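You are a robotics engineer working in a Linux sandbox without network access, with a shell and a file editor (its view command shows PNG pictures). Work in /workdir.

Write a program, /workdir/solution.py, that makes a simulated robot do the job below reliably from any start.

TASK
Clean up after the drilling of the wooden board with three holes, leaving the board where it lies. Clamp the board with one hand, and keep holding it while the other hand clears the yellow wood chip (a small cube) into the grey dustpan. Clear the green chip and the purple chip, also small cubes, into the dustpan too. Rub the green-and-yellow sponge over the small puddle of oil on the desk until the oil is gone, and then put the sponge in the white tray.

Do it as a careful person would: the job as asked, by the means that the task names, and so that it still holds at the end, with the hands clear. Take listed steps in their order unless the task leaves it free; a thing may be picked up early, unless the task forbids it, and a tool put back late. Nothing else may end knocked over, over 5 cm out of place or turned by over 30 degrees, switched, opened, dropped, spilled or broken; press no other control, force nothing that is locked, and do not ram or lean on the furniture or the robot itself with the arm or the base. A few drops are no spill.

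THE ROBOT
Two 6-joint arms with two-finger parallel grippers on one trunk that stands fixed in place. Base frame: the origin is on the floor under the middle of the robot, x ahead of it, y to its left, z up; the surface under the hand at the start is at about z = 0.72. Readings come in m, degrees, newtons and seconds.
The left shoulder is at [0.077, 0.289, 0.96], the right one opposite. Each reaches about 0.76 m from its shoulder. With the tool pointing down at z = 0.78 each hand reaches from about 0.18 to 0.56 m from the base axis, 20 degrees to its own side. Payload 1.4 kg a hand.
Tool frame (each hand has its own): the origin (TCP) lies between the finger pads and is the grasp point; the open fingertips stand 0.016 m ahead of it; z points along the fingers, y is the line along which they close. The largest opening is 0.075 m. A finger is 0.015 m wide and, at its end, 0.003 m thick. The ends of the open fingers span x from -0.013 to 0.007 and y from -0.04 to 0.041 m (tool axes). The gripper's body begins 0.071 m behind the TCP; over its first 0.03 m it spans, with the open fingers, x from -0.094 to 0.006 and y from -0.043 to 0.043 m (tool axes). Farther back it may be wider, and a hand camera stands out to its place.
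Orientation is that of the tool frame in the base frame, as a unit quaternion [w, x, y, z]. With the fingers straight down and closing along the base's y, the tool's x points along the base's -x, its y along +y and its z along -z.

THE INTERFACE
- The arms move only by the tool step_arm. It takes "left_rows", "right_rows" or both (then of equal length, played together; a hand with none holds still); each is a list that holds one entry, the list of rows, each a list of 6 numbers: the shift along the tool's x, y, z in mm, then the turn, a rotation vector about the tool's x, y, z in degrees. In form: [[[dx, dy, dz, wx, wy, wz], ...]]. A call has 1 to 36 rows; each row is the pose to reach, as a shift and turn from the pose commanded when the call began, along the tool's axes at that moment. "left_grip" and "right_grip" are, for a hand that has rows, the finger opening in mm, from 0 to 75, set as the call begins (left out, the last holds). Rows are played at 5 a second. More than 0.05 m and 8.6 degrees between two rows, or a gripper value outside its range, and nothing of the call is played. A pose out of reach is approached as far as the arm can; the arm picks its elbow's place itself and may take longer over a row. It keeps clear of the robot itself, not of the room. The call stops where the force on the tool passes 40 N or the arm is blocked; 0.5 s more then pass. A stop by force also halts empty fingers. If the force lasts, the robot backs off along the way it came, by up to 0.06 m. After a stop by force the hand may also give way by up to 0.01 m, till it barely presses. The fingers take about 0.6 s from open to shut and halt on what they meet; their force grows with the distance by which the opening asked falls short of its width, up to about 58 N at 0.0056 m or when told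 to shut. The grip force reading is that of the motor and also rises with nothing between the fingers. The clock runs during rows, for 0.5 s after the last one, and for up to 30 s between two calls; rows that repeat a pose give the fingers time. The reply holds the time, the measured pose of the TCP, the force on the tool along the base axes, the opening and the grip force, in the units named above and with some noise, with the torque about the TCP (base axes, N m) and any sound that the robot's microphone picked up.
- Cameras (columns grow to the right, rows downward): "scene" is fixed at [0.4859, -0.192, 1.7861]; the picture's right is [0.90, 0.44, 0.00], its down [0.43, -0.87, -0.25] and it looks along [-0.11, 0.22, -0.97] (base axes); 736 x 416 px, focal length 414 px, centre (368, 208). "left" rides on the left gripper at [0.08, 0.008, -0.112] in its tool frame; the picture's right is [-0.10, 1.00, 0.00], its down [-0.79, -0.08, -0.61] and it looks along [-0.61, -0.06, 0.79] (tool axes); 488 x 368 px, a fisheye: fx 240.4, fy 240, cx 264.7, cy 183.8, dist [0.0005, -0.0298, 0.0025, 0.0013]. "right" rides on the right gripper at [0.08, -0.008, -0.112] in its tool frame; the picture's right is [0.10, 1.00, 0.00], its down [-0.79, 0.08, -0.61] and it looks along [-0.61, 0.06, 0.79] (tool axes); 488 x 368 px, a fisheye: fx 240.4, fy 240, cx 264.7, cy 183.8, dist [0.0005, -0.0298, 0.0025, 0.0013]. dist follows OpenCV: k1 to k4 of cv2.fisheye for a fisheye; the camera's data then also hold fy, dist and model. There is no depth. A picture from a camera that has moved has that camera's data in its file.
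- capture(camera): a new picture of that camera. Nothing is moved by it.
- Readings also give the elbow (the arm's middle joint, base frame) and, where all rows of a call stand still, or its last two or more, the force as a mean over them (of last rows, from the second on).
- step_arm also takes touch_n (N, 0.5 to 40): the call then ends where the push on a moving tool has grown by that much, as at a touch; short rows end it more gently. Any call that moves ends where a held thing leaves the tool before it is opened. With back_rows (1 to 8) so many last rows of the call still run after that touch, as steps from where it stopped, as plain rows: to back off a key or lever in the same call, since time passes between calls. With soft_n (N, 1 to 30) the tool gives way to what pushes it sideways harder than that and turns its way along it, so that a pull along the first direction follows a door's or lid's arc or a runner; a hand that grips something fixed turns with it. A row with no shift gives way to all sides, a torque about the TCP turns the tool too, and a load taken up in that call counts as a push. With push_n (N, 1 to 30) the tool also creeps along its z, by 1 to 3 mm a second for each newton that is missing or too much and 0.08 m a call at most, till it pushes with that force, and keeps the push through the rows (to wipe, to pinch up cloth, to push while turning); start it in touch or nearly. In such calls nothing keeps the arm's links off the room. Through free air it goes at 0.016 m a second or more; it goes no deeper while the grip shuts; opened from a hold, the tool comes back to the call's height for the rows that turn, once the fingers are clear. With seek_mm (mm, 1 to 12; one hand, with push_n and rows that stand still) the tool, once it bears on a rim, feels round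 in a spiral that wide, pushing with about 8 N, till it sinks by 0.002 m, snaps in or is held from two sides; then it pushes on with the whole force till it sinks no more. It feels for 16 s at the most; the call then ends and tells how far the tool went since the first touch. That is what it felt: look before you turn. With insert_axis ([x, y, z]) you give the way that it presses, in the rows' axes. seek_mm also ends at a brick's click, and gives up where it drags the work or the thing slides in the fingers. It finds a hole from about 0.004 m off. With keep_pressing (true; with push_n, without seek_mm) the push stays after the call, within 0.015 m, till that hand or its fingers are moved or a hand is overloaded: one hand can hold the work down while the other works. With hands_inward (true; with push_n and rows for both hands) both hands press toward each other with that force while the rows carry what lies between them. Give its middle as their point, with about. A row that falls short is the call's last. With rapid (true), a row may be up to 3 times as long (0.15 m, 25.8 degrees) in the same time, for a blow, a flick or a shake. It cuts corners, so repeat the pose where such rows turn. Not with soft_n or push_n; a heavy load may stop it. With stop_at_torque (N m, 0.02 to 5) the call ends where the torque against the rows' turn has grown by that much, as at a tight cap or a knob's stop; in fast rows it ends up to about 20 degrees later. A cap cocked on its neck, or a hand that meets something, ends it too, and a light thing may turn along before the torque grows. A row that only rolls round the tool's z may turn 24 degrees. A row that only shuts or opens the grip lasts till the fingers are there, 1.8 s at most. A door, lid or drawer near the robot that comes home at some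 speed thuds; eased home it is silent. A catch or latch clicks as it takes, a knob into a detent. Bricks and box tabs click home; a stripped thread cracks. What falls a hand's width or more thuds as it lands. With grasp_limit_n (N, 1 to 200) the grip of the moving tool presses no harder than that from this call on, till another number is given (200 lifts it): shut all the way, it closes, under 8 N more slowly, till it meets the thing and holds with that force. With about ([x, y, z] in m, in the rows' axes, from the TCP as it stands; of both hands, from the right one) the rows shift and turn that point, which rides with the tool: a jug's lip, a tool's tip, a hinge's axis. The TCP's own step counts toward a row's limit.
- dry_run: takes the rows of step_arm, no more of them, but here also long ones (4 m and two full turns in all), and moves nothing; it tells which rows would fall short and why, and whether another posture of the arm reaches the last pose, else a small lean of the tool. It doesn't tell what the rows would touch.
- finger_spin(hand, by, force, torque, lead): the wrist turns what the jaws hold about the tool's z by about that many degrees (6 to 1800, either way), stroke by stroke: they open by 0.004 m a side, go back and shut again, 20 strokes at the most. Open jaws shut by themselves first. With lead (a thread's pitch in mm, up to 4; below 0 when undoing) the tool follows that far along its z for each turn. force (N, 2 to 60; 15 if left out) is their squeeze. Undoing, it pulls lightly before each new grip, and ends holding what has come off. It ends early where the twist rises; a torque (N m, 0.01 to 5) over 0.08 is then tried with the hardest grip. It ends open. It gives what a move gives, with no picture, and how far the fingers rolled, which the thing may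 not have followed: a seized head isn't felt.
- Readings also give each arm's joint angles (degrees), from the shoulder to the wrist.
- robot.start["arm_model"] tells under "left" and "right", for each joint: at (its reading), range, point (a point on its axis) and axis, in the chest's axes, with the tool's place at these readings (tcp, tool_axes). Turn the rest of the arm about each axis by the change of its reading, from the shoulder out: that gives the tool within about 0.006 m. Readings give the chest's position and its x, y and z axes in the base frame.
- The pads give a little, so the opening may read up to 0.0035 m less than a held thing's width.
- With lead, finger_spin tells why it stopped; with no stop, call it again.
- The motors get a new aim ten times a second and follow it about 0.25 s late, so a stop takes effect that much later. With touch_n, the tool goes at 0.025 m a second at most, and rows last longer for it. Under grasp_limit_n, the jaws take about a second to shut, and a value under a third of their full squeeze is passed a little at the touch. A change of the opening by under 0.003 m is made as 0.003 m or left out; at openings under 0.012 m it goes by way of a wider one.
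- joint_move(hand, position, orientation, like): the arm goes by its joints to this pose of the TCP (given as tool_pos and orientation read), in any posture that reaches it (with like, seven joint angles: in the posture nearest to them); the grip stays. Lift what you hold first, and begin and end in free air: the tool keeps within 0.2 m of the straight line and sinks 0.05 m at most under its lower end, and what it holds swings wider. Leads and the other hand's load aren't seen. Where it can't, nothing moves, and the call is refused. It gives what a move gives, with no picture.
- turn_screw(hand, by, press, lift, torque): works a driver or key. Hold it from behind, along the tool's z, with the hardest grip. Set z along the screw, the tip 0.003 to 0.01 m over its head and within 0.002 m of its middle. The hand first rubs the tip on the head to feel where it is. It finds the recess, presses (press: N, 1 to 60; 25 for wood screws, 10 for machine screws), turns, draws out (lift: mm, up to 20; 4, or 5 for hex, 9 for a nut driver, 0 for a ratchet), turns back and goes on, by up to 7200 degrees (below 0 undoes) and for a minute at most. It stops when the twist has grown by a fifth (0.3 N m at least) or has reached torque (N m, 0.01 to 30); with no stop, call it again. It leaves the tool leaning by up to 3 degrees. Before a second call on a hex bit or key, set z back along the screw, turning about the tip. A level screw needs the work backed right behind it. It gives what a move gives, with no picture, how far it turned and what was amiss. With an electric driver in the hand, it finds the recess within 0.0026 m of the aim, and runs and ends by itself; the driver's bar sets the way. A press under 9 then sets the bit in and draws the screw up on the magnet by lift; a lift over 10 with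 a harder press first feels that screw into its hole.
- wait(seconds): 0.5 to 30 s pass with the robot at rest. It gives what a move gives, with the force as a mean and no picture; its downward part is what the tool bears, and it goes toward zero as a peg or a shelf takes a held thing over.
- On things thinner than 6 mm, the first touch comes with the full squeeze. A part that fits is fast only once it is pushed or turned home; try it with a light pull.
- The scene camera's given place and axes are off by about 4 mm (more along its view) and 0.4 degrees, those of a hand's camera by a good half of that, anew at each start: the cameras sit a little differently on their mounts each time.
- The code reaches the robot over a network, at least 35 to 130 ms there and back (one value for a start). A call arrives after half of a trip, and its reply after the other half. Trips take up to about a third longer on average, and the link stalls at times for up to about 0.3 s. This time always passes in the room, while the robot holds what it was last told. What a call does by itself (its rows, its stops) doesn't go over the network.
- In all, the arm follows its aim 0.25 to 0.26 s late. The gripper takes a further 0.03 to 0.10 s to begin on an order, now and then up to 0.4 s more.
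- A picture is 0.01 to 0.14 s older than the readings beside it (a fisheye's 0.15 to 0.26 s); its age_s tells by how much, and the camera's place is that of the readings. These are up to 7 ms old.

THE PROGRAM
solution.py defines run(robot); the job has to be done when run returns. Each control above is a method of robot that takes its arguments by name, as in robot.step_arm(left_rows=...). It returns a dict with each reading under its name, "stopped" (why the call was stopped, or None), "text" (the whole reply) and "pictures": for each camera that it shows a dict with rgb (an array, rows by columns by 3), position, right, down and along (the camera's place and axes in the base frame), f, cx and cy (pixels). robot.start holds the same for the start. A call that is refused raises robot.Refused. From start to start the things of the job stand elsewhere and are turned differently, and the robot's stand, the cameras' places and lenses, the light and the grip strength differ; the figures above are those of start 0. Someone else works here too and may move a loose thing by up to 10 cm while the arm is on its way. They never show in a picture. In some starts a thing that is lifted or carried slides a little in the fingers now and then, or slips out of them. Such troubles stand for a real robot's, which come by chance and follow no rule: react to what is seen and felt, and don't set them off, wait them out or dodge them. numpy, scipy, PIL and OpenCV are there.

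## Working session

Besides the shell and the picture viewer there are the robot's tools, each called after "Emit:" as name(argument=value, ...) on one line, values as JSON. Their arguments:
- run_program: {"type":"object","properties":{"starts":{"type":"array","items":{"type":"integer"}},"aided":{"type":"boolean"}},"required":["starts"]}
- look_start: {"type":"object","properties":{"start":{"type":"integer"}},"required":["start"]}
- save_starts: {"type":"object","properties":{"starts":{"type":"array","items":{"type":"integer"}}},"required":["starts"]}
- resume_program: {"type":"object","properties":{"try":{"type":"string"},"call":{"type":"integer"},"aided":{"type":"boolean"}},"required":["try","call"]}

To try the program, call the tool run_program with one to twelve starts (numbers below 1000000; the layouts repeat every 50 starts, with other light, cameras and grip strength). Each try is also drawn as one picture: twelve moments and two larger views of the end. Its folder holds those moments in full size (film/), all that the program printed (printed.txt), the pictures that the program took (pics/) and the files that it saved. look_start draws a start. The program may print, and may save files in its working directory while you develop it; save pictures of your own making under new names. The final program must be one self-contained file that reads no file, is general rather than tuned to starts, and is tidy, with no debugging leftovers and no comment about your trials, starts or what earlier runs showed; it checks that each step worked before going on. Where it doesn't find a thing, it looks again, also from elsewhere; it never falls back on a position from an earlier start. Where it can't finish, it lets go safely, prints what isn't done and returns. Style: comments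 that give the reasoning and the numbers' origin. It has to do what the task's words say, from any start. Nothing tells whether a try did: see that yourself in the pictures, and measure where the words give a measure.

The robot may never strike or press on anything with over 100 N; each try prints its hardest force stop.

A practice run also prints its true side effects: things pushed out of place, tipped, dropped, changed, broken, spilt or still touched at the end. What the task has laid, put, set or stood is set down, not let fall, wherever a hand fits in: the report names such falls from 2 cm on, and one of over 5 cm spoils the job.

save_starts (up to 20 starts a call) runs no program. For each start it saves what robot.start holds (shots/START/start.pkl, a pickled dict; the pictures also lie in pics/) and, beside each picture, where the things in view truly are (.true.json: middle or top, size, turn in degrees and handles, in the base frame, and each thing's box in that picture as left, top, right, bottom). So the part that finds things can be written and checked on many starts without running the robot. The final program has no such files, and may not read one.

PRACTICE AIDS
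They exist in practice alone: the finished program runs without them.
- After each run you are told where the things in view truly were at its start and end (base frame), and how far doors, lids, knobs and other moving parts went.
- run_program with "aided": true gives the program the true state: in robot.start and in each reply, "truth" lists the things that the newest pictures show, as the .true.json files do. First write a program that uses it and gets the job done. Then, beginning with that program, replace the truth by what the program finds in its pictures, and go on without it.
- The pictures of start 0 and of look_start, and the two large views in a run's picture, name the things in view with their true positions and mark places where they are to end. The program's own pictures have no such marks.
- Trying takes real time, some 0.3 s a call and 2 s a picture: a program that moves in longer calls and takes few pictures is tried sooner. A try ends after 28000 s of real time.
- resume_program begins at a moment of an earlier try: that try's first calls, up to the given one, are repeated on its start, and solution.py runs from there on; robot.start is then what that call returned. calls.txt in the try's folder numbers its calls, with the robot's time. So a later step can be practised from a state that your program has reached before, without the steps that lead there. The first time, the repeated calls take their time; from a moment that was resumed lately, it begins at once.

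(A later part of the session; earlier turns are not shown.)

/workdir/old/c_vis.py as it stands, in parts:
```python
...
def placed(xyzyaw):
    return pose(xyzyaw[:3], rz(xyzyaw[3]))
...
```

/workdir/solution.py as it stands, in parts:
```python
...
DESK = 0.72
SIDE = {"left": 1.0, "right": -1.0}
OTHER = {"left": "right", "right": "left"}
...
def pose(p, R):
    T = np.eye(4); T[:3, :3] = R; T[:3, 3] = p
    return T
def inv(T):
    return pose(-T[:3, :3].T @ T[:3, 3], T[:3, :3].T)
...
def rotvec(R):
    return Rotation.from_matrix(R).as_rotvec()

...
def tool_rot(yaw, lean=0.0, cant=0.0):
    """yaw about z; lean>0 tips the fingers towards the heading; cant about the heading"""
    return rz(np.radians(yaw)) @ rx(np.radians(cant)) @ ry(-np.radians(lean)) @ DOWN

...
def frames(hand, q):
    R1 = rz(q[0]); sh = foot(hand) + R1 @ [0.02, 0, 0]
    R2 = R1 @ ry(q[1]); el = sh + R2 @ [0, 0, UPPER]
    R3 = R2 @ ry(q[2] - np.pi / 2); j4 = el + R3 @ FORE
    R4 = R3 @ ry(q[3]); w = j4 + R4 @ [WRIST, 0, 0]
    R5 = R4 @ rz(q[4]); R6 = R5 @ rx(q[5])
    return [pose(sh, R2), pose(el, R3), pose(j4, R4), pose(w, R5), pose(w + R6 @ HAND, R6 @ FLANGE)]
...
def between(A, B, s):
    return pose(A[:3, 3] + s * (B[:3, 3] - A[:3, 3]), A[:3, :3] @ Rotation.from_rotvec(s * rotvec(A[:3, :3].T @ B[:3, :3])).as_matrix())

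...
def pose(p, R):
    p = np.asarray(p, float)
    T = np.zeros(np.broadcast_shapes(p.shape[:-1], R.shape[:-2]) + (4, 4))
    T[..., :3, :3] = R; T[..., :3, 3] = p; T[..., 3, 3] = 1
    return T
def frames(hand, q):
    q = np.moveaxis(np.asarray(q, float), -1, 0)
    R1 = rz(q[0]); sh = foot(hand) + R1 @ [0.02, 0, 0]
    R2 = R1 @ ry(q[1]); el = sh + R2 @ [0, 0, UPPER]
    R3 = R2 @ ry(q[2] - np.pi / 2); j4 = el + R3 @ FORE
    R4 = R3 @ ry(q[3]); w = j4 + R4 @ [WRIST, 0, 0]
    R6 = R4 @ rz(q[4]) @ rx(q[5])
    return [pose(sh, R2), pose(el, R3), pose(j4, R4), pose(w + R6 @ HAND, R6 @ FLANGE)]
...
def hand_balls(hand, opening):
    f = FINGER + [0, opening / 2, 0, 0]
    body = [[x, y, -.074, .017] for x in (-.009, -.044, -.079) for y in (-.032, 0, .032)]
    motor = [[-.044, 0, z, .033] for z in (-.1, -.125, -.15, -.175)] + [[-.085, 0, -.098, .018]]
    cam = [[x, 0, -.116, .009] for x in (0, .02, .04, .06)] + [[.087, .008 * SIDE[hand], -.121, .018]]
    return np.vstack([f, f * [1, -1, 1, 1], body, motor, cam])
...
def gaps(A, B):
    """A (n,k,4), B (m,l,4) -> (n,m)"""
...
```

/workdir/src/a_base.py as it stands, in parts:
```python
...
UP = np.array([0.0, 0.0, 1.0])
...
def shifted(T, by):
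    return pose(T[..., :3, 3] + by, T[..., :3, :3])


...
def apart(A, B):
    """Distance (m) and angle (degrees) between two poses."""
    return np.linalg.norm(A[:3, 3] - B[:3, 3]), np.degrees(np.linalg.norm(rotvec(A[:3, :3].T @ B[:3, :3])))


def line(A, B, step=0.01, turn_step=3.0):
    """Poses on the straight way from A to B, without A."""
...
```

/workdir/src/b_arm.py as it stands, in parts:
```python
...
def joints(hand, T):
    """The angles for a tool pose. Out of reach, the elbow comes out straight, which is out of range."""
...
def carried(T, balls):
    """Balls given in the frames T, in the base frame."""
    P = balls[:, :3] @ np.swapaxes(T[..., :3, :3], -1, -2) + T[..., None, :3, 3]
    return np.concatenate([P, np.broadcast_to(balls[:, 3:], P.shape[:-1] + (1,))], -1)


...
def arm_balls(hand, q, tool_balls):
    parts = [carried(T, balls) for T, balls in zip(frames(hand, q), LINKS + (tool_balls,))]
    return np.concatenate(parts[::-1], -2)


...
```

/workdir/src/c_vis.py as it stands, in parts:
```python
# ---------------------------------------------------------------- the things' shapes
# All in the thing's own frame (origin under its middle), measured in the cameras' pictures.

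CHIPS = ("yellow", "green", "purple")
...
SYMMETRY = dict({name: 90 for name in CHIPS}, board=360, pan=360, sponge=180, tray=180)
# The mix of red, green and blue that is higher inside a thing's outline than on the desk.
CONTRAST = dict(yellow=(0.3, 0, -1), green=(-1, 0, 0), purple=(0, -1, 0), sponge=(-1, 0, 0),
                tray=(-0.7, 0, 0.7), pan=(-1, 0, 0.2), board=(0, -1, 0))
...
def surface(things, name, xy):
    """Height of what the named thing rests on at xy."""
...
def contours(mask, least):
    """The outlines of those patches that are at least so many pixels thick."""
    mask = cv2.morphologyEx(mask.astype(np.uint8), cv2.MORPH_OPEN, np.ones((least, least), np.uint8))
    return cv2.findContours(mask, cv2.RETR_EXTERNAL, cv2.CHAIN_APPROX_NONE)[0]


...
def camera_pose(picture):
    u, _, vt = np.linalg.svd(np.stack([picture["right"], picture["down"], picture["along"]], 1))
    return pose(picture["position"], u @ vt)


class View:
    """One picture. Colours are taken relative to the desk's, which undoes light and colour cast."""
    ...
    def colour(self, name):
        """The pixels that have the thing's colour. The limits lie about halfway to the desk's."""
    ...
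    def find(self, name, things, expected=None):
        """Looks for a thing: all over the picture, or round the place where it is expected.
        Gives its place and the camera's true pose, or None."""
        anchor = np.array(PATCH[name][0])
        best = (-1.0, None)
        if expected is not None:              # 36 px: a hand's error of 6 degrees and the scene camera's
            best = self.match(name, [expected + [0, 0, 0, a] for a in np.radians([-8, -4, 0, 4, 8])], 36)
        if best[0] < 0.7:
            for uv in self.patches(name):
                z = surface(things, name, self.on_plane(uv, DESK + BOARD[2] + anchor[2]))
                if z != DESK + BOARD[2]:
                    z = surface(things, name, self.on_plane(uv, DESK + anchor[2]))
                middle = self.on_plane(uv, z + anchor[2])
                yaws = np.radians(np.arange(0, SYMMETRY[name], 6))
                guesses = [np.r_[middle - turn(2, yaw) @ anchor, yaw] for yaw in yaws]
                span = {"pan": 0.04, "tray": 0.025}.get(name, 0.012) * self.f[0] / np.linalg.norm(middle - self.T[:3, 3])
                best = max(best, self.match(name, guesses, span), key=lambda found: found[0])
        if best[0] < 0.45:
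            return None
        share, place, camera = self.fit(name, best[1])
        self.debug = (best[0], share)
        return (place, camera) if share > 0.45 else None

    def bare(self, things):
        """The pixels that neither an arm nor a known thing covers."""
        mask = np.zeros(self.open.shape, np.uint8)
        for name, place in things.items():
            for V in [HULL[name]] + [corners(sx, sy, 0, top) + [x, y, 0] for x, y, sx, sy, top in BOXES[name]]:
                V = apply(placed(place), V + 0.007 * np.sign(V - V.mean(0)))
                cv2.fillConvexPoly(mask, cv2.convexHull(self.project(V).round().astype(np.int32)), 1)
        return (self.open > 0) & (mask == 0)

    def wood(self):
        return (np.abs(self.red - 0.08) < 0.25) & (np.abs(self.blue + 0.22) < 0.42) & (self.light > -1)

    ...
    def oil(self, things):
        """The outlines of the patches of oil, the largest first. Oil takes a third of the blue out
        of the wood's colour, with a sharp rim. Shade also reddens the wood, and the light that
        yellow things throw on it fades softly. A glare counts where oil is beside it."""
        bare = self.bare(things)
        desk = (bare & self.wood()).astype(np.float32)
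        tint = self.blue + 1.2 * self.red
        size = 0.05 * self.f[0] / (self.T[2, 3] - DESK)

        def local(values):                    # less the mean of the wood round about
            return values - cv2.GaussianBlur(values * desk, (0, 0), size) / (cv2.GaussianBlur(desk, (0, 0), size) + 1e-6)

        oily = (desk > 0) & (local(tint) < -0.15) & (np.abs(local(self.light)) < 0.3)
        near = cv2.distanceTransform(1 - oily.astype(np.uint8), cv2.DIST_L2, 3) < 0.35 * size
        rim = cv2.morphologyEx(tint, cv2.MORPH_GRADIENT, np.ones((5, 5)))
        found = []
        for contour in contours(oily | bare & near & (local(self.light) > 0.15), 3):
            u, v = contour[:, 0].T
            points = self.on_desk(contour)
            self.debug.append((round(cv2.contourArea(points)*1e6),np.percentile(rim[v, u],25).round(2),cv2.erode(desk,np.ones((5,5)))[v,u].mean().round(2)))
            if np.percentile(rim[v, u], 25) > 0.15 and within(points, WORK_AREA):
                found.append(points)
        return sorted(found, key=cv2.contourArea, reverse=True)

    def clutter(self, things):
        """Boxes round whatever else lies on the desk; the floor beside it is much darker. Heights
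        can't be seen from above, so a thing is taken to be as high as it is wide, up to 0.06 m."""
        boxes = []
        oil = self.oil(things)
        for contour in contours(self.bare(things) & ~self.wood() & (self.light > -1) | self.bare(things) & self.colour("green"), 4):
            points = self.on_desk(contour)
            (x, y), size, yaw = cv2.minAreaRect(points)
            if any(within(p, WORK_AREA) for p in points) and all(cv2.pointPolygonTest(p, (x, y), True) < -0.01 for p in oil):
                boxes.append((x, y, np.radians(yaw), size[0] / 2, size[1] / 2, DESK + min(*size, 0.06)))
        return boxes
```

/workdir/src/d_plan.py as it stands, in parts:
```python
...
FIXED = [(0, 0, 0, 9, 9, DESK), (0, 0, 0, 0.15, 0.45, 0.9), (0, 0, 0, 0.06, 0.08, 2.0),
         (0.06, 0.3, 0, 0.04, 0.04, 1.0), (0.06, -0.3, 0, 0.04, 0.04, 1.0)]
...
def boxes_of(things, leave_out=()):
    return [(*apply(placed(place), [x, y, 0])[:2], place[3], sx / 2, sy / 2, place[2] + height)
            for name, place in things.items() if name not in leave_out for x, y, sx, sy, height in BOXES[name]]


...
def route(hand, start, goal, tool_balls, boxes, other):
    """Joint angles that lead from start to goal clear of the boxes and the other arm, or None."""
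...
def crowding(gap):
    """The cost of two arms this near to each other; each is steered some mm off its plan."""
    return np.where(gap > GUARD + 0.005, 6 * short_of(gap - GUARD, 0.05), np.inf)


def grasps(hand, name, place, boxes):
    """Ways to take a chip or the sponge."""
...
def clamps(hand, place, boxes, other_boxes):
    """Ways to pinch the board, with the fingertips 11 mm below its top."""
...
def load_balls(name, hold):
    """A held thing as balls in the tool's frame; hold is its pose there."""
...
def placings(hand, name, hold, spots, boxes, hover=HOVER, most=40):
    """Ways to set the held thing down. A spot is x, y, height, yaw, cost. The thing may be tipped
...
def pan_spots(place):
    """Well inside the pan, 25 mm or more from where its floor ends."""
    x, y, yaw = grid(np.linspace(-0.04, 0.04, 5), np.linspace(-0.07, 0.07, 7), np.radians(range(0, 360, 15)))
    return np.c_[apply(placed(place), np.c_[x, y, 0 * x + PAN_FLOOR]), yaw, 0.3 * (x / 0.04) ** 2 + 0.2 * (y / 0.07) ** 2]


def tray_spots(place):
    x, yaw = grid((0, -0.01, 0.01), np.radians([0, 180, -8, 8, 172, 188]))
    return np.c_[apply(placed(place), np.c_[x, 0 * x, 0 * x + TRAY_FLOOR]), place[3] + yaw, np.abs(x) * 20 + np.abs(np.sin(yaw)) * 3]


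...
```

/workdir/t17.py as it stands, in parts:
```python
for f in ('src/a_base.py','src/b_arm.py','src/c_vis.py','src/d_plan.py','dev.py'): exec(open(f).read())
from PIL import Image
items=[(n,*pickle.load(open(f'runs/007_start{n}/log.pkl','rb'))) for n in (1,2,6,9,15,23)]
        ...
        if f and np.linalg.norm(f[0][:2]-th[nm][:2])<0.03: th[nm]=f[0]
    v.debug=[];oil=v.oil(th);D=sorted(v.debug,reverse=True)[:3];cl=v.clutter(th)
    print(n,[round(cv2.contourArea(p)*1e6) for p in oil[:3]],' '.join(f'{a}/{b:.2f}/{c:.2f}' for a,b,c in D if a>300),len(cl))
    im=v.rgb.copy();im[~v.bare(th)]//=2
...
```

View /workdir/v/pud.png

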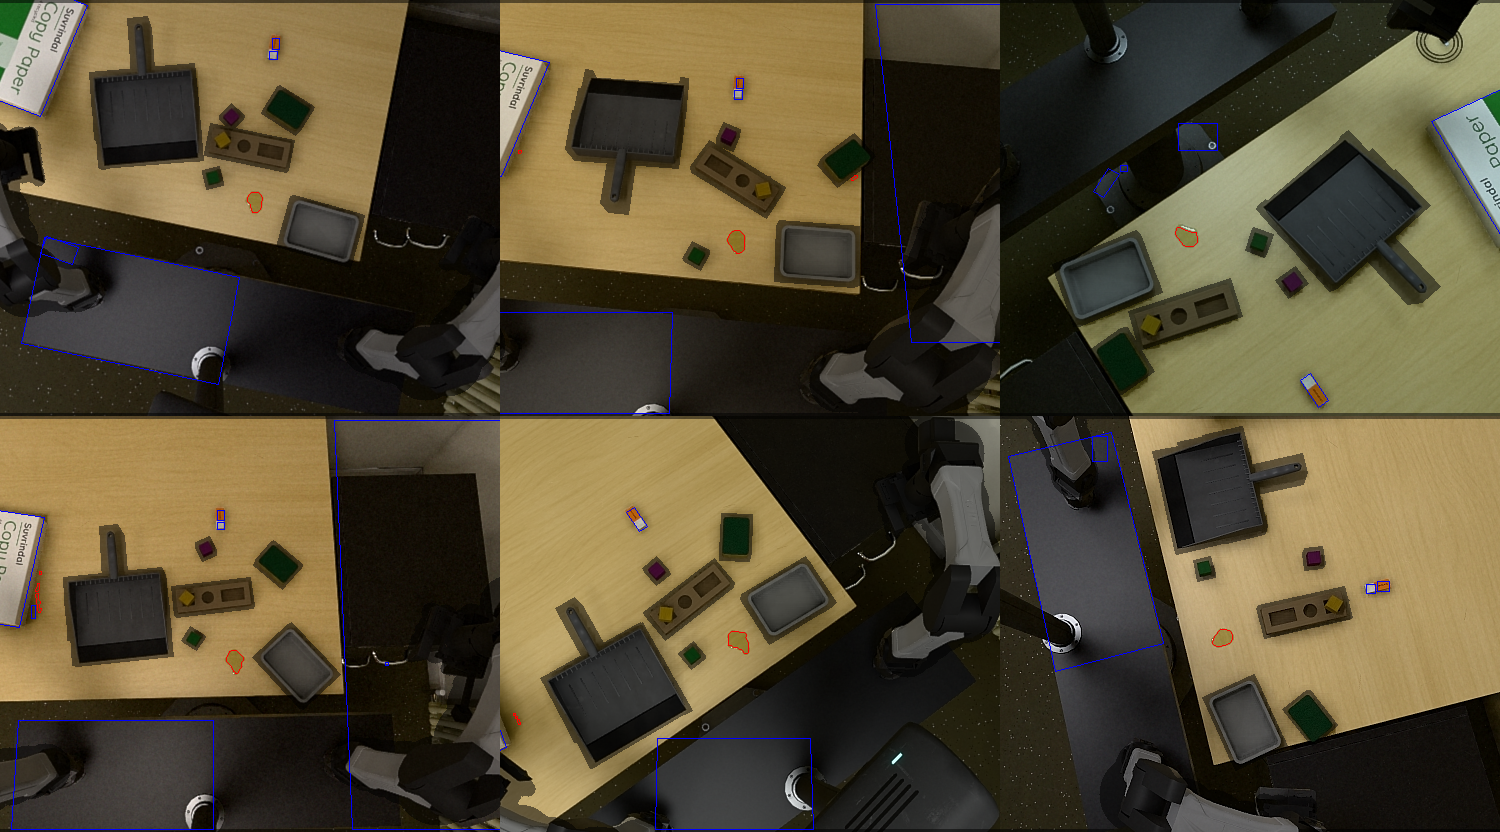

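```bash
cd /workdir && python3 - <<'EOF'
s=open('src/c_vis.py').read()
s=s.replace("yellow=(0.3, 0, -1)","yellow=(0.2, 0.85, -1)")
s=s.replace('''        """The pixels that neither an arm nor a known thing covers."""
        mask = np.zeros(self.open.shape, np.uint8)
''','''        """The pixels of the desk that neither an arm nor a known thing covers."""
        parts = contours(self.wood() * self.open, 7)
        largest = max(map(cv2.contourArea, parts), default=0)
        mask = np.ones(self.open.shape, np.uint8)
        if largest:
            cv2.fillConvexPoly(mask, cv2.convexHull(np.vstack([c for c in parts if cv2.contourArea(c) > largest / 10])), 0)
''')
s=s.replace('''            self.debug.append((round(cv2.contourArea(points)*1e6),np.percentile(rim[v, u],25).round(2),cv2.erode(desk,np.ones((5,5)))[v,u].mean().round(2)))
''','')
s=s.replace("np.percentile(rim[v, u], 25) > 0.15","np.percentile(rim[v, u], 25) > 0.18")
s=s.replace('''whatever else lies on the desk; the floor beside it is much darker. Heights
        can't be seen from above, so a thing is taken to be as high as it is wide, up to 0.06 m."""''','''whatever else lies on the desk. Heights can't be seen from above,
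        so a thing is taken to be as high as it is wide, up to 0.06 m."""''')
s=s.replace("contours(self.bare(things) & ~self.wood() & (self.light > -1) | self.bare(things) & self.colour(\"green\"), 4)","contours(self.bare(things) & ~self.wood(), 4)")
s=s.replace('''        if best[0] < 0.7:
            for uv''','''            if best[1][2] != surface(things, name, best[1][:2]):
                best = (-1.0, None)
        if best[0] < 0.7:
            for uv''')
open('src/c_vis.py','w').write(s)
t=open('t17.py').read()
t=t.replace("v.debug=[];oil=v.oil(th);D=sorted(v.debug,reverse=True)[:3];","oil=v.oil(th);D=[];").replace("    print(n,","    if k<6: print(n,")
open('t17.py','w').write(t)
EOF
python3 t17.py
cat > src/e_act.py <<'EOF'


# ---------------------------------------------------------------- moving an arm

class Setback(Exception):
    """A step didn't work out; the text tells how."""


class Arm:
    def __init__(self, robot, hand):
        self.robot, self.hand = robot, hand
        self.read(robot.start)
        self.aim = self.at                    # the pose last commanded, which rows start from
        self.mount = inv(self.at) @ camera_pose(robot.start["pictures"][hand])
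        self.load, self.hold = None, None     # the thing carried, and its pose in the tool's frame
        self.hover = None                     # where to back away to, while the hand is down at a thing

    def read(self, reply):
        w, x, y, z = reply[self.hand + "_orientation"]
        self.at = pose(reply[self.hand + "_tool_pos"], Rotation.from_quat([x, y, z, w]).as_matrix())
        self.opening = reply[self.hand + "_opening"]
        self.reply = reply

    def tool_balls(self, opening=0.0):
        balls = hand_balls(self.hand, max(opening, self.opening))
        return np.vstack([balls, load_balls(self.load, self.hold)]) if self.load else balls

    def balls(self):
        return arm_balls(self.hand, joints(self.hand, self.at), self.tool_balls())

    def play(self, poses, opening=None, **options):
        """Plays the poses as rows and tells why the robot stopped, if it did."""
        if opening is not None:
            options[self.hand + "_grip"] = opening * 1000
        for i in range(0, len(poses), 24):    # 24 rows turn by less than half a turn
            steps = inv(self.aim) @ np.array(poses[i:i + 24])
            rows = np.c_[steps[:, :3, 3] * 1000, np.degrees(rotvec(steps[:, :3, :3]))]
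            self.read(self.robot.step_arm(**{self.hand + "_rows": [rows.round(3).tolist()]}, **options))
            self.aim = self.aim @ steps[-1]
            log(self, len(rows), options)
            if self.reply["stopped"] or apart(self.aim, self.at)[0] > 0.03:
                self.aim = self.at
                return self.reply["stopped"] or "it fell short"
        return None

    def follow(self, poses, opening=None):
        """Plays the poses; the last one twice, so that the arm has come to rest for a picture."""
        stopped = self.play(list(poses) + [poses[-1]], opening)
        if stopped:
            raise Setback(f"the {self.hand} arm stopped: {stopped}")

    def way_to(self, T, step=0.012):
        """The straight way that brings the reading to T: what the arm now trails by is added."""
        target = pose(T[:3, 3] + self.aim[:3, 3] - self.at[:3, 3], self.aim[:3, :3] @ self.at[:3, :3].T @ T[:3, :3])
        return line(self.aim, target, step)

    def settle(self, T, tries=3):
        """Goes straight to T and takes up what friction in the joints leaves."""
        for _ in range(tries):
            distance, angle = apart(self.at, T)
            if distance < 0.0015 and angle < 1.0:
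                break
            self.follow(self.way_to(T))

    def grip(self, opening, force=200):
        self.play([self.aim], opening, grasp_limit_n=force)

    def view(self, other):
        picture = self.robot.capture(camera=self.hand)["pictures"][self.hand]
        hidden = [other.balls()] + ([carried(self.at, load_balls(self.load, self.hold))] if self.load else [])
        return View(picture, np.vstack(hidden), self.mount, self.opening)
EOF
cat > src/f_job.py <<'EOF'


# ---------------------------------------------------------------- the job

THINGS = ("board", "pan", "tray", "sponge") + CHIPS              # what others can lie on comes first
PARK = {hand: pose([0.27, 0.47 * s, 0.98], tool_rot(20 * s)) for hand, s in SIDE.items()}    # out of the scene camera's way


class Job:
    def __init__(self, robot):
        self.robot = robot
        self.arms = {hand: Arm(robot, hand) for hand in SIDE}
        self.things, self.seen, self.clutter, self.scene = {}, set(), [], None

    def other(self, arm):
        return self.arms[OTHER[arm.hand]]

    def boxes(self, *leave_out):
        carried_now = [arm.load for arm in self.arms.values()]
        return FIXED + self.clutter + boxes_of(self.things, list(leave_out) + carried_now)

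    def survey(self):
        picture = self.robot.capture(camera="scene")["pictures"]["scene"]
        self.scene = View(picture, np.vstack([arm.balls() for arm in self.arms.values()]))
        self.seen = set()
        for name in THINGS:
            found = self.scene.find(name, self.things, self.things.get(name))
            if found:
                self.things[name] = found[0]
                self.seen.add(name)
        self.clutter = self.scene.clutter(self.things)
        note("survey", {k: np.r_[v[:3], np.degrees(v[3])].round(3).tolist() for k, v in self.things.items()}, set(THINGS) - self.seen)

    def travel(self, arm, T, opening=None):
        path = route(arm.hand, joints(arm.hand, arm.aim), joints(arm.hand, T), arm.tool_balls(opening or 0),
                     self.boxes(), self.other(arm).balls())
        if path is None:
            raise Setback(f"the {arm.hand} arm finds no free way")
        arm.follow(frames(arm.hand, np.vstack([between(arm.hand, a, b) for a, b in zip(path, path[1:])]))[3], opening)

    def park(self, arm):
        if apart(arm.aim, PARK[arm.hand])[0] > 0.02:
            self.travel(arm, PARK[arm.hand])

    def sight(self, arm, name, T):
        """Looks at a thing with the hand's camera. T is a pose planned for the thing's known place;
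        gives what the hand has to read in order to lie so to the thing as it truly is."""
        view = arm.view(self.other(arm))
        known = self.things[name]
        found = view.find(name, self.things, known)
        if found is None:
            raise Setback(f"the {arm.hand} hand doesn't see the {name}")
        place, camera = found
        period = np.radians(SYMMETRY[name])
        place[3] = known[3] + (place[3] - known[3] + period / 2) % period - period / 2
        true = camera @ inv(arm.mount)
        note("sight", name, np.r_[(place - known)[:3] * 1000, np.degrees(place[3] - known[3])].round(1), "dz %.1f" % ((true - view.tool)[2, 3] * 1000),
             "tilt", np.degrees(rotvec(true[:3, :3] @ view.tool[:3, :3].T)).round(1), np.round(view.debug, 2))
        if np.linalg.norm(place[:3] - known[:3]) > 0.03 or abs(place[3] - known[3]) > 0.25:
            self.things[name] = place
            raise Setback(f"the {name} has been moved")
        T = placed(place) @ inv(placed(known)) @ T
        return pose(T[:3, 3] + view.tool[:3, 3] - true[:3, 3], view.tool[:3, :3] @ true[:3, :3].T @ T[:3, :3])

    def approach(self, arm, name, stance):
        self.travel(arm, shifted(stance.T, stance.way), stance.opening)
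        for here, then in ((1.0, 0.45), (0.45, 0.0)):
            T = self.sight(arm, name, stance.T)
            arm.hover = shifted(T, stance.way)
            arm.settle(shifted(T, here * stance.way), 1 if here == 1 else 2)
            arm.settle(shifted(T, then * stance.way), 2)
        note("final error", ((arm.at - T)[:3, 3] * 1000).round(1), round(apart(arm.at, T)[1], 1))
        return T

    def back_away(self, arm):
        if arm.hover is not None:
            hover, arm.hover = arm.hover, None
            arm.follow(line(arm.aim, hover))

    def take(self, arm, name, stance):
        self.approach(arm, name, stance)
        arm.grip(0, 12 if name == "sponge" else 30)
        arm.load, arm.hold = name, inv(stance.T) @ placed(self.things[name])
        self.back_away(arm)

    def best_placing(self, arm, name, hold, spots, other_balls):
        options = placings(arm.hand, name, hold, spots, self.boxes(name), 0.07, 200)
        if not options:
            return np.inf, None
        cost = [s.cost for s in options] + crowding(gaps(other_balls[None], np.array([s.balls for s in options]))[0])
        return cost.min(), options[cost.argmin()]

    def put(self, arm, where, spots):
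        name = arm.load
        cost, stance = self.best_placing(arm, name, arm.hold, spots, self.other(arm).balls())
        note("put", cost)
        self.travel(arm, shifted(stance.T, stance.way))
        T = self.sight(arm, where, stance.T)
        arm.hover = shifted(T, stance.way)
        arm.settle(arm.hover, 1)
        arm.settle(shifted(T, 0.008 * UP), 2)
        arm.play(arm.way_to(shifted(T, -0.004 * UP), 0.003), touch_n=4)
        note("set at", ((arm.at - T)[:3, 3] * 1000).round(1))
        arm.grip(stance.opening)
        at = stance.T @ arm.hold
        self.things[name] = np.r_[at[:2, 3], surface(self.things, name, at[:2, 3]), np.arctan2(at[1, 0], at[0, 0])]
        arm.load = None
        self.back_away(arm)

    def run(self):
        for arm in self.arms.values():
            self.park(arm)
        self.survey()
        left, right = self.arms["left"], self.arms["right"]
        C = clamps("right", self.things["board"], self.boxes(), self.boxes("board"))
        P = grasps("left", "yellow", self.things["yellow"], self.boxes("yellow"))
        g = gaps(np.array([p.balls for p in P]), np.array([c.balls for c in C]))
        total = np.array([p.cost for p in P])[:, None] + [c.cost for c in C] + crowding(g)
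        i, j = np.unravel_index(total.argmin(), g.shape)
        note("plan", total[i, j], g[i, j])
        self.approach(right, "board", C[j])
        right.grip(0, 15)
        self.take(left, "yellow", P[i])
        self.put(left, "pan", pan_spots(self.things["pan"]))
        self.park(left)
        right.grip(C[j].opening)
        self.back_away(right)
        self.park(right)
        for name in ("green", "purple"):
            self.survey()
            self.take(left, name, grasps("left", name, self.things[name], self.boxes(name))[0])
            self.put(left, "pan", pan_spots(self.things["pan"]))
            self.park(left)
        self.survey()


def run(robot):
    Job(robot).run()
EOF
cat > src/z_dev.py <<'EOF'


def note(*args):
    print(*args)


def log(arm, n, options):
    r, h = arm.reply, arm.hand
    print(f"  {r['clock']:.1f} {h[0]} n{n} at {np.round(arm.at[:3, 3], 3)} e {((arm.at - arm.aim)[:3, 3] * 1000).round(1)} {apart(arm.at, arm.aim)[1]:.1f} "
          f"F {np.round(r[h + '_wrist_force'], 0)} o {arm.opening * 1000:.1f} g {r[h + '_finger_force']} {options or ''} {r['stopped'] or ''}")
EOF
cat > build.sh <<'EOF'
cat src/*.py > solution.py && python3 -c "import solution"
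EOF
sh build.sh
```

```text
1 [1467]  4
2 [1646]  6
6 [1337]  2
9 [1853]  6
15 [1880]  4
23 [1544]  2
```

Emit:
run_program(starts=[1])

```text
start 1: the program ran to its end; ended at 146 s after 85 calls; force stops 0; side effects: none; picture: runs/008_start1/film.png
truly, at the start (base frame, m): fitting board middle [0.48, 0.01, 0.733], turned 180.0 degrees; yellow block middle [0.48, 0.08, 0.761], turned -135.0 degrees; dustpan top [0.525, 0.286, 0.725], turned -164.0 degrees; green block middle [0.387, 0.086, 0.735], turned 26.0 degrees; purple block middle [0.548, 0.071, 0.735], turned -125.0 degrees; sponge middle [0.593, -0.066, 0.736]; tray top [0.309, -0.205, 0.724], turned -94.0 degrees; sorting tray middle [0.309, -0.205, 0.736], turned -94.0 degrees; dustpan middle [0.562, 0.297, 0.752], turned -164.0 degrees
truly, at the end (base frame, m): fitting board middle [0.48, 0.01, 0.733], turned 180.0 degrees; yellow block middle [0.525, 0.291, 0.739], turned 117.0 degrees; dustpan top [0.525, 0.286, 0.725], turned -164.0 degrees; green block middle [0.556, 0.256, 0.739], turned -60.0 degrees; purple block middle [0.499, 0.36, 0.739], turned -150.0 degrees; sponge middle [0.593, -0.066, 0.736]; tray top [0.309, -0.205, 0.724], turned -94.0 degrees; USB cable middle [0.311, 0.71, 0.722]; sorting tray middle [0.309, -0.205, 0.736], turned -94.0 degrees; dustpan middle [0.562, 0.297, 0.752], turned -164.0 degrees; USB cable connector middle [0.257, 0.768, 0.723], turned 180.0 degrees; ream of paper middle [0.62, 0.62, 0.746], turned 170.0 degrees
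069, 0.72, 56.878]} set()
  115.3 l n24 at [0.55  0.139 0.826] e [-0.8  0.4  5.8] 0.4 F [-3.  1.  0.] o 60.3 g 0.1 {'left_grip': 60.0} 
  116.8 l n4 at [0.544 0.072 0.799] e [-1.5  0.5  7.7] 0.4 F [-7.  4.  2.] o 60.3 g 0.0 {'left_grip': 60.0} 
sight purple [ 4.3 -6.4  0.  -5.1] dz 4.0 tilt [-0.5  0.8 -0. ] [0.9 1. ]
  118.2 l n3 at [0.553 0.068 0.787] e [1.4 2.5 7.8] 0.4 F [-8.  4.  1.] o 60.3 g 0.1  
  119.8 l n4 at [0.55  0.067 0.759] e [1.1 3.7 7.7] 0.4 F [-7.  5.  1.] o 60.3 g 0.0  
sight purple [ 3.5 -8.   0.  -4.7] dz 3.2 tilt [-0.7  0.6  0. ] [0.89 1.  ]
  121.0 l n2 at [0.549 0.064 0.756] e [0.7 3.  3.3] 0.3 F [ 4. -2. -1.] o 60.3 g 0.0  
  122.1 l n2 at [0.546 0.065 0.754] e [-2.   3.8 -3.5] 1.1 F [ 4. -2. -1.] o 60.3 g 0.1  
  123.3 l n3 at [0.552 0.062 0.745] e [0.4 1.2 3.8] 0.4 F [ 6. -3.  1.] o 60.3 g 0.0  
  124.3 l n2 at [0.551 0.063 0.742] e [ 2.1 -0.2  8.1] 0.4 F [-2.  2.  1.] o 60.3 g 0.0  
final error [ 1.7 -1.3  4.3] 0.4
  126.8 l n1 at [0.551 0.063 0.739] e [ 1.8 -0.2  5.4] 0.7 F [-4.  1.  2.] o 29.2 g 29.6 {'grasp_limit_n': 30, 'left_grip': 0} 
  128.8 l n7 at [0.546 0.067 0.781] e [-3.3  2.8 -6.7] 1.0 F [ 4. -2. -2.] o 29.2 g 29.4  
put 0.2
  132.8 l n16 at [0.502 0.357 0.814] e [-1.7  2.1 -2.5] 1.2 F [ 5.  1. -2.] o 29.2 g 30.0  
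sight pan [-0.2  1.5  0.  -3.3] dz 2.8 tilt [-1.3  1.7  0. ] [0.75 0.96]
  134.2 l n3 at [0.508 0.356 0.813] e [-1.1  1.4 -2.9] 1.3 F [ 6.  1. -1.] o 29.2 g 29.3  
  136.2 l n7 at [0.511 0.358 0.763] e [2.7 2.3 8.9] 0.2 F [-0.  0.  2.] o 29.2 g 29.3  
  137.5 l n3 at [0.507 0.357 0.75 ] e [1.7 2.1 8.2] 0.5 F [2. 0. 2.] o 29.2 g 29.3  
  138.5 l n4 at [0.505 0.356 0.748] e [-1.4  1.3 17.1] 0.5 F [-5.  0.  1.] o 29.2 g 29.6 {'touch_n': 4} stopped in row 2 (left hand): the force on the tool changed by as much as was asked; the commanded pose now lies on the row's line, as far along as the tool got
set at [-3.1 -0.8  4.8]
  139.5 l n1 at [0.503 0.357 0.749] e [-2.   0.5  0.7] 0.7 F [-2. -0.  0.] o 50.3 g 0.1 {'grasp_limit_n': 200, 'left_grip': 50.0} 
  141.8 l n8 at [0.505 0.357 0.807] e [-2.8 -0.1 -6.1] 1.6 F [-0.  0. -1.] o 50.3 g 0.1  
  145.6 l n16 at [0.274 0.47  0.983] e [4.3 0.2 2.9] 1.0 F [4. 1. 2.] o 50.3 g 0.1  
survey {'board': [0.481, 0.01, 0.72, 179.92], 'pan': [0.526, 0.283, 0.72, 196.558], 'tray': [0.312, -0.206, 0.72, 85.908], 'sponge': [0.595, -0.067, 0.72, 68.758], 'yellow': [0.525, 0.289, 0.725, -60.287], 'green': [0.557, 0.253, 0.725, -60.69], 'purple': [0.499, 0.356, 0.725, 27.214]} set()
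```

```bash
cd /workdir; head -48 runs/008_start1/printed.txt | cut -c1-190
```

```text
  3.2 l n13 at [0.27  0.47  0.977] e [-0.1 -0.2 -3.2] 0.5 F [5. 3. 2.] o 75.1 g 0.0  
  7.3 r n17 at [ 0.269 -0.471  0.979] e [-1.1 -0.6 -0.9] 0.5 F [ 3. -2.  2.] o 75.1 g 0.0  
survey {'board': [0.482, 0.01, 0.72, 180.099], 'pan': [0.526, 0.283, 0.72, 196.597], 'tray': [0.311, -0.206, 0.72, 85.775], 'sponge': [0.595, -0.067, 0.72, 68.662], 'yellow': [0.482, 0.078, 
plan 0.7114922528432938 0.06126737594604492
  17.2 r n24 at [ 0.51 -0.09  0.81] e [-0.4 -3.6  2.4] 0.8 F [-2. -1.  1.] o 35.9 g 0.1 {'right_grip': 36.00000000000001} 
  18.2 r n2 at [ 0.507 -0.066  0.804] e [ 0.2 -3.   3.4] 0.6 F [-3. -1.  1.] o 35.9 g 0.1 {'right_grip': 36.00000000000001} 
sight board [-3.5  6.7  0.   0.2] dz -0.9 tilt [-0.8  1.8 -0. ] [0.99 1.  ]
  19.4 r n2 at [ 0.503 -0.057  0.794] e [-0.5 -3.4 -3.6] 0.8 F [ 2.  0. -1.] o 35.9 g 0.1  
  20.7 r n3 at [ 0.508 -0.053  0.785] e [ 4.1 -0.4  7.9] 0.9 F [-0. -0.  2.] o 35.9 g 0.0  
  21.9 r n3 at [ 0.501 -0.056  0.772] e [2.3 0.4 6. ] 0.9 F [-3. -1.  1.] o 35.9 g 0.1  
sight board [-3.8  7.4  0.   0.1] dz -0.8 tilt [-0.9  1.4 -0. ] [0.91 0.93]
  23.1 r n2 at [ 0.501 -0.055  0.772] e [0.4 0.7 3.8] 0.8 F [-8. -2.  2.] o 35.9 g 0.0  
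  24.1 r n2 at [ 0.503 -0.057  0.773] e [ 0.7 -0.2  3.2] 0.5 F [-7. -1.  2.] o 35.9 g 0.2  
  25.4 r n3 at [ 0.505 -0.055  0.755] e [2.4 0.7 7. ] 0.9 F [-2. -1.  2.] o 35.9 g 0.1  
  26.4 r n2 at [ 0.502 -0.056  0.749] e [1.4 0.4 4.7] 0.8 F [-4. -1.  2.] o 35.9 g 0.1  
final error [-1.  -0.3 -2.3] 0.1
  28.6 r n1 at [ 0.502 -0.055  0.749] e [1.7 1.  4.3] 0.8 F [ 0. -0.  1.] o 14.8 g 16.2 {'grasp_limit_n': 15, 'right_grip': 0} 
  34.1 l n24 at [0.476 0.074 0.826] e [-2.1 -1.   3.6] 0.6 F [-7.  5.  0.] o 59.9 g 0.1 {'left_grip': 60.0} 
  34.9 l n1 at [0.476 0.074 0.826] e [-2.  -1.   3.8] 0.7 F [-6.  2.  1.] o 59.9 g 0.1 {'left_grip': 60.0} 
sight yellow [-1.2 -0.2 -0.  -1.8] dz 4.2 tilt [-0.7  0.8 -0. ] [0.87 1.  ]
  36.1 l n2 at [0.48  0.075 0.819] e [ 1.7 -1.2  4.5] 0.8 F [ 1. -1.  0.] o 59.9 g 0.0  
  37.6 l n4 at [0.475 0.075 0.79 ] e [ 0.1 -1.   3.8] 0.6 F [-5.  4.  1.] o 59.9 g 0.0  
  38.6 l n2 at [0.476 0.075 0.79 ] e [-0.4 -0.6  3.5] 0.5 F [-2.  1.  1.] o 59.9 g 0.0  
sight yellow [-0.4  0.5 -0.  -1.4] dz 3.5 tilt [-0.5  0.2 -0. ] [0.87 0.99]
  40.0 l n2 at [0.477 0.076 0.792] e [-0.9 -0.4  3.9] 0.7 F [-5.  2.  0.] o 59.9 g 0.0  
  41.3 l n3 at [0.48  0.075 0.771] e [ 1.5 -1.2  6.2] 0.8 F [-7.  3.  2.] o 59.9 g 0.0  
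  42.3 l n2 at [0.478 0.076 0.767] e [ 1.7 -0.9  4.6] 0.7 F [ 2. -1.  1.] o 59.9 g 0.0  
final error [ 0.2  0.3 -1.6] 0.3
  44.5 l n1 at [0.477 0.076 0.766] e [ 0.5 -0.3  3. ] 0.5 F [-2.  1.  1.] o 29.2 g 26.0 {'grasp_limit_n': 30, 'left_grip': 0} 
  46.6 l n7 at [0.473 0.078 0.808] e [ -4.8   2.6 -10.7] 1.4 F [-0.  0. -2.] o 29.2 g 26.1  
put 0.0
  51.0 l n19 at [0.521 0.288 0.816] e [-2.1 -0.1 -5.2] 0.8 F [11. -1. -2.] o 29.2 g 26.1  
sight pan [ 2.8  0.4  0.  -3.6] dz 2.4 tilt [-1.4  1.9 -0. ] [0.81 0.95]
  52.5 l n3 at [0.526 0.288 0.818] e [-2.6 -0.2 -6.2] 1.1 F [ 4. -1. -1.] o 29.2 g 25.9  
  54.5 l n7 at [0.532 0.289 0.77 ] e [2.4 0.3 6.8] 0.8 F [1. 0. 1.] o 29.2 g 25.8  
  55.7 l n3 at [0.525 0.288 0.754] e [0.4 0.4 3.8] 0.5 F [-2.  0.  1.] o 29.2 g 26.9  
  57.0 l n4 at [0.524 0.289 0.75 ] e [-2.6  1.1  9.2] 0.1 F [ 3. -0. -1.] o 29.2 g 26.1 {'touch_n': 4} stopped in row 3 (left hand): the force on the tool changed by as much as was asked; th
set at [-3.   0.7  1.3]
  58.0 l n1 at [0.523 0.289 0.75 ] e [-0.8 -0.2 -0.1] 0.3 F [1. 0. 0.] o 50.3 g 0.1 {'grasp_limit_n': 200, 'left_grip': 50.0} 
  60.2 l n8 at [0.523 0.289 0.813] e [-3.9  0.4 -5.9] 1.1 F [ 0. -0. -2.] o 50.3 g 0.2  
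  64.5 l n18 at [0.273 0.469 0.98 ] e [ 3.4 -0.7 -0. ] 0.5 F [3. 1. 1.] o 50.3 g 0.0  
  65.5 r n1 at [ 0.503 -0.056  0.749] e [2.6 0.9 4.8] 1.0 F [ 0. -0.  1.] o 35.9 g 0.0 {'grasp_limit_n': 200, 'right_grip': 36.00000000000001} 
  67.5 r n7 at [ 0.5   -0.057  0.796] e [-2.9 -0.9 -5.1] 0.3 F [ 2.  0. -2.] o 35.9 g 0.0  
  73.0 r n24 at [ 0.288 -0.464  0.971] e [ 0.9  0.7 -1.9] 1.3 F [ 4. -2.  2.] o 35.9 g 0.0  
  74.0 r n2 at [ 0.271 -0.469  0.978] e [ 0.7  1.  -2.4] 1.3 F [ 3. -1.  1.] o 35.9 g 0.0  
survey {'board': [0.481, 0.01, 0.72, 179.921], 'pan': [0.526, 0.283, 0.72, 196.606], 'tray': [0.312, -0.206, 0.72, 85.937], 'sponge': [0.595, -0.067, 0.72, 68.748], 'yellow': [0.524, 0.288, 
  79.5 l n22 at [0.383 0.077 0.802] e [ 0.3 -3.6  6.2] 1.0 F [1. 1. 2.] o 60.3 g 0.1 {'left_grip': 60.0} 
sight green [ 2.4  0.3  0.  -3. ] dz 4.7 tilt [-0.2  0.2  0. ] [0.87 1.  ]
```

View /workdir/runs/008_start1/film.png

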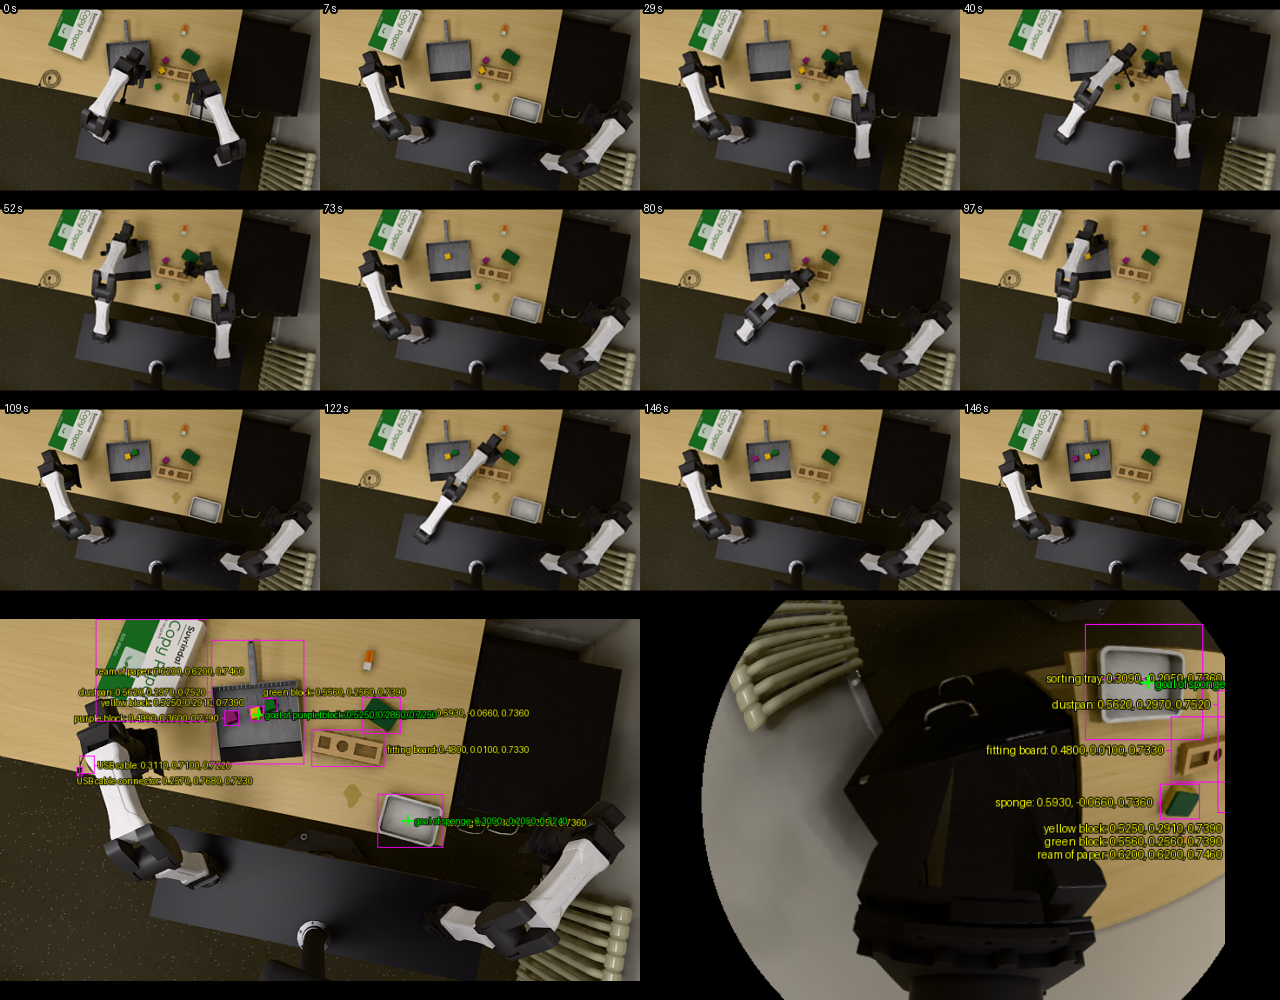

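```bash
cd /workdir && cat > exp5.py <<'EOF'

def run(robot):
    job = Job(robot); self = job
    for arm in self.arms.values():
        self.park(arm)
    self.survey()
    arm = self.arms["right"]
    oil = self.scene.oil(self.things)[0]
    middle = (oil.min(0) + oil.max(0)) / 2
    print("oil", middle, oil.max(0) - oil.min(0))
    G = grasps("right", "sponge", self.things["sponge"], self.boxes("sponge"))
    print([round(g.cost, 1) for g in G])
    self.take(arm, "sponge", G[0])
    arm.view(self.other(arm))
    spots = [[*middle, DESK, yaw, 0] for yaw in np.radians(range(0, 360, 15))]
    S = placings("right", "sponge", arm.hold, spots, self.boxes())[0]
    self.travel(arm, shifted(S.T, S.way))
    arm.view(self.other(arm))
    for k, (force, strokes) in enumerate(((3, 0), (3, 1), (6, 1), (6, 2), (6, 3))):
        arm.settle(shifted(S.T, 0.008 * UP), 2)
        down = (arm.aim[:3, :3].T @ -UP).tolist()
        arm.play([arm.aim] * 8, push_n=force, insert_axis=down)
        print(arm.reply["text"][:300], (arm.at - S.T)[:3, 3] * 1000)
        arm.aim = arm.at
        if strokes:
            along = (S.T @ arm.hold)[:3, 0]
            arm.play([shifted(arm.aim, along * 0.025 * np.sin(a)) for a in np.arange(1, 8 * strokes + 1) * np.pi / 4], push_n=force, insert_axis=down)
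            print(arm.reply["text"][:300], (arm.at - S.T)[:3, 3] * 1000)
            arm.aim = arm.at
        arm.view(self.other(arm))
        arm.settle(shifted(S.T, S.way), 1)
        arm.settle(shifted(S.T, S.way + [0, -0.1, 0.02]), 1)
        arm.view(self.other(arm))
        self.survey()
        print("oil", [round(cv2.contourArea(p) * 1e6) for p in self.scene.oil(self.things)])
        arm.settle(shifted(S.T, S.way), 1)
    self.put(arm, "tray", tray_spots(self.things["tray"]))
    self.park(arm)
    self.survey()
EOF
cat src/*.py exp5.py > solution.py
```

```text
(no output)
```

Emit:
run_program(starts=[5])

```text
start 5: the program crashed; ended at 27 s after 16 calls; force stops 0; side effects: sponge is still touched; picture: runs/009_start5/film.png
truly, at the start (base frame, m): fitting board middle [0.48, -0.04, 0.733], turned 180.0 degrees; yellow block middle [0.48, 0.03, 0.761], turned -135.0 degrees; dustpan top [0.462, 0.221, 0.725], turned -3.0 degrees; green block middle [0.328, 0.015, 0.735], turned 45.0 degrees; purple block middle [0.581, -0.089, 0.735], turned 159.0 degrees; sponge middle [0.534, -0.305, 0.736]; tray top [0.354, -0.264, 0.724], turned -115.0 degrees; sorting tray middle [0.354, -0.264, 0.736], turned -115.0 degrees; dustpan middle [0.424, 0.223, 0.752], turned -3.0 degrees
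truly, at the end (base frame, m): fitting board middle [0.48, -0.04, 0.733], turned 180.0 degrees; yellow block middle [0.48, 0.03, 0.761], turned -135.0 degrees; dustpan top [0.462, 0.221, 0.725], turned -3.0 degrees; green block middle [0.328, 0.015, 0.735], turned 45.0 degrees; purple block middle [0.581, -0.089, 0.735], turned 159.0 degrees; sponge middle [0.528, -0.305, 0.771]; tray top [0.354, -0.264, 0.724], turned -115.0 degrees; sorting tray middle [0.354, -0.264, 0.736], turned -115.0 degrees; USB cable middle [0.311, 0.66, 0.722]; eraser middle [0.75, -0.05, 0.726], turned 180.0 degrees; pedestal top drawer middle [0.594, -0.115, 0.452], slid to 0.0 (shut 0.0, open 0.4); dustpan middle [0.424, 0.223, 0.752], turned -3.0 degrees; top black filing cabinet drawer middle [0.529, -0.59, 0.49], slid to 0.0 (shut 0.0, open 0.415); ream of paper middle [0.62, 0.57, 0.746], turned 170.0 degrees
truly, parts that move: top black filing cabinet drawer slides from 0 (shut) to 415 (open) mm: 0 at the start, 0 to 0 on the way, 0 at the end; pedestal top drawer slides from 0 (shut) to 400 (open) mm: 0 at the start, 0 to 0 on the way, 0 at the end
  4.8 l n21 at [0.271 0.471 0.979] e [ 0.9  0.8 -1. ] 0.3 F [ 3.  3. -0.] o 75.0 g 0.0  
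  7.6 r n11 at [ 0.27  -0.47   0.984] e [0.3 0.1 3.7] 0.7 F [-0.  0.  1.] o 75.0 g 0.0  
survey {'board': [0.479, -0.037, 0.72, 180.628], 'pan': [0.458, 0.222, 0.72, 357.281], 'tray': [0.356, -0.262, 0.72, 66.155], 'sponge': [0.536, -0.301, 0.72, 97.66], 'yellow': [0.478, 0.033, 0.746, 46.204], 'green': [0.326, 0.016, 0.72, 45.472], 'purple': [0.581, -0.086, 0.72, 71.12]} set()
oil [ 0.34977224 -0.07915543] [0.05053985 0.03959236]
[np.float64(0.0), np.float64(0.0), np.float64(0.0), np.float64(0.0), np.float64(0.0), np.float64(0.0), np.float64(0.1), np.float64(0.1), np.float64(0.1), np.float64(0.1), np.float64(0.1), np.float64(0.1), np.float64(0.2), np.float64(0.2), np.float64(0.3), np.float64(0.3), np.float64(0.8), np.float64(1.7), np.float64(2.9)]
  13.4 r n21 at [ 0.534 -0.311  0.8  ] e [-2.8 -3.5  4.3] 0.7 F [-2. -1.  1.] o 75.0 g 0.1 {'right_grip': 75.0} 
sight sponge [-2.8 -5.5  0.  -2.9] dz 2.6 tilt [ 0.1 -4.1  0. ] [0.63 1.  ]
  14.8 r n3 at [ 0.537 -0.311  0.792] e [ 0.4 -1.7  3.8] 0.7 F [-6.  0.  1.] o 75.0 g 0.1  
  16.3 r n4 at [ 0.536 -0.312  0.767] e [ 2.8 -1.   5.7] 0.8 F [-6.  0.  3.] o 75.0 g 0.0  
  17.3 r n2 at [ 0.533 -0.312  0.763] e [ 2.4 -0.   3.2] 0.5 F [0. 0. 2.] o 75.0 g 0.1  
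sight sponge [-1.4 -8.5  0.  -3.3] dz 2.4 tilt [-0.1 -5.3 -0. ] [0.53 1.  ]
  18.5 r n2 at [ 0.534 -0.314  0.766] e [1.5 1.8 3.5] 0.6 F [-2.  1.  0.] o 75.0 g 0.0  
  19.5 r n2 at [ 0.536 -0.317  0.765] e [2.1 0.6 2.6] 0.7 F [1. 1. 1.] o 75.0 g 0.0  
  20.7 r n3 at [ 0.534 -0.317  0.744] e [ 0.7 -0.2  3.9] 0.3 F [-2.  1.  1.] o 75.0 g 0.0  
  21.7 r n2 at [ 0.535 -0.316  0.744] e [ 0.4 -0.4  5.2] 0.2 F [-4.  1.  2.] o 75.0 g 0.0  
final error [-0.4 -0.2  1.2] 0.2
  24.7 r n1 at [ 0.536 -0.317  0.744] e [ 2.  -0.7  4.6] 0.2 F [-10.   1.   2.] o 43.1 g 6.9 {'grasp_limit_n': 12, 'right_grip': 0} 
  26.7 r n7 at [ 0.531 -0.316  0.782] e [ -4.4   0.5 -11.4] 1.2 F [ 0.  1. -2.] o 38.6 g 7.7  
Traceback (most recent call last):
  File "solution.py", line 1007, in run
    S = placings("right", "sponge", arm.hold, spots, self.boxes())[0]
        ~~~~~~~~~~~~~~~~~~~~~~~~~~~~~~~~~~~~~~~~~~~~~~~~~~~~~~~~~~^^^
IndexError: list index out of range
```

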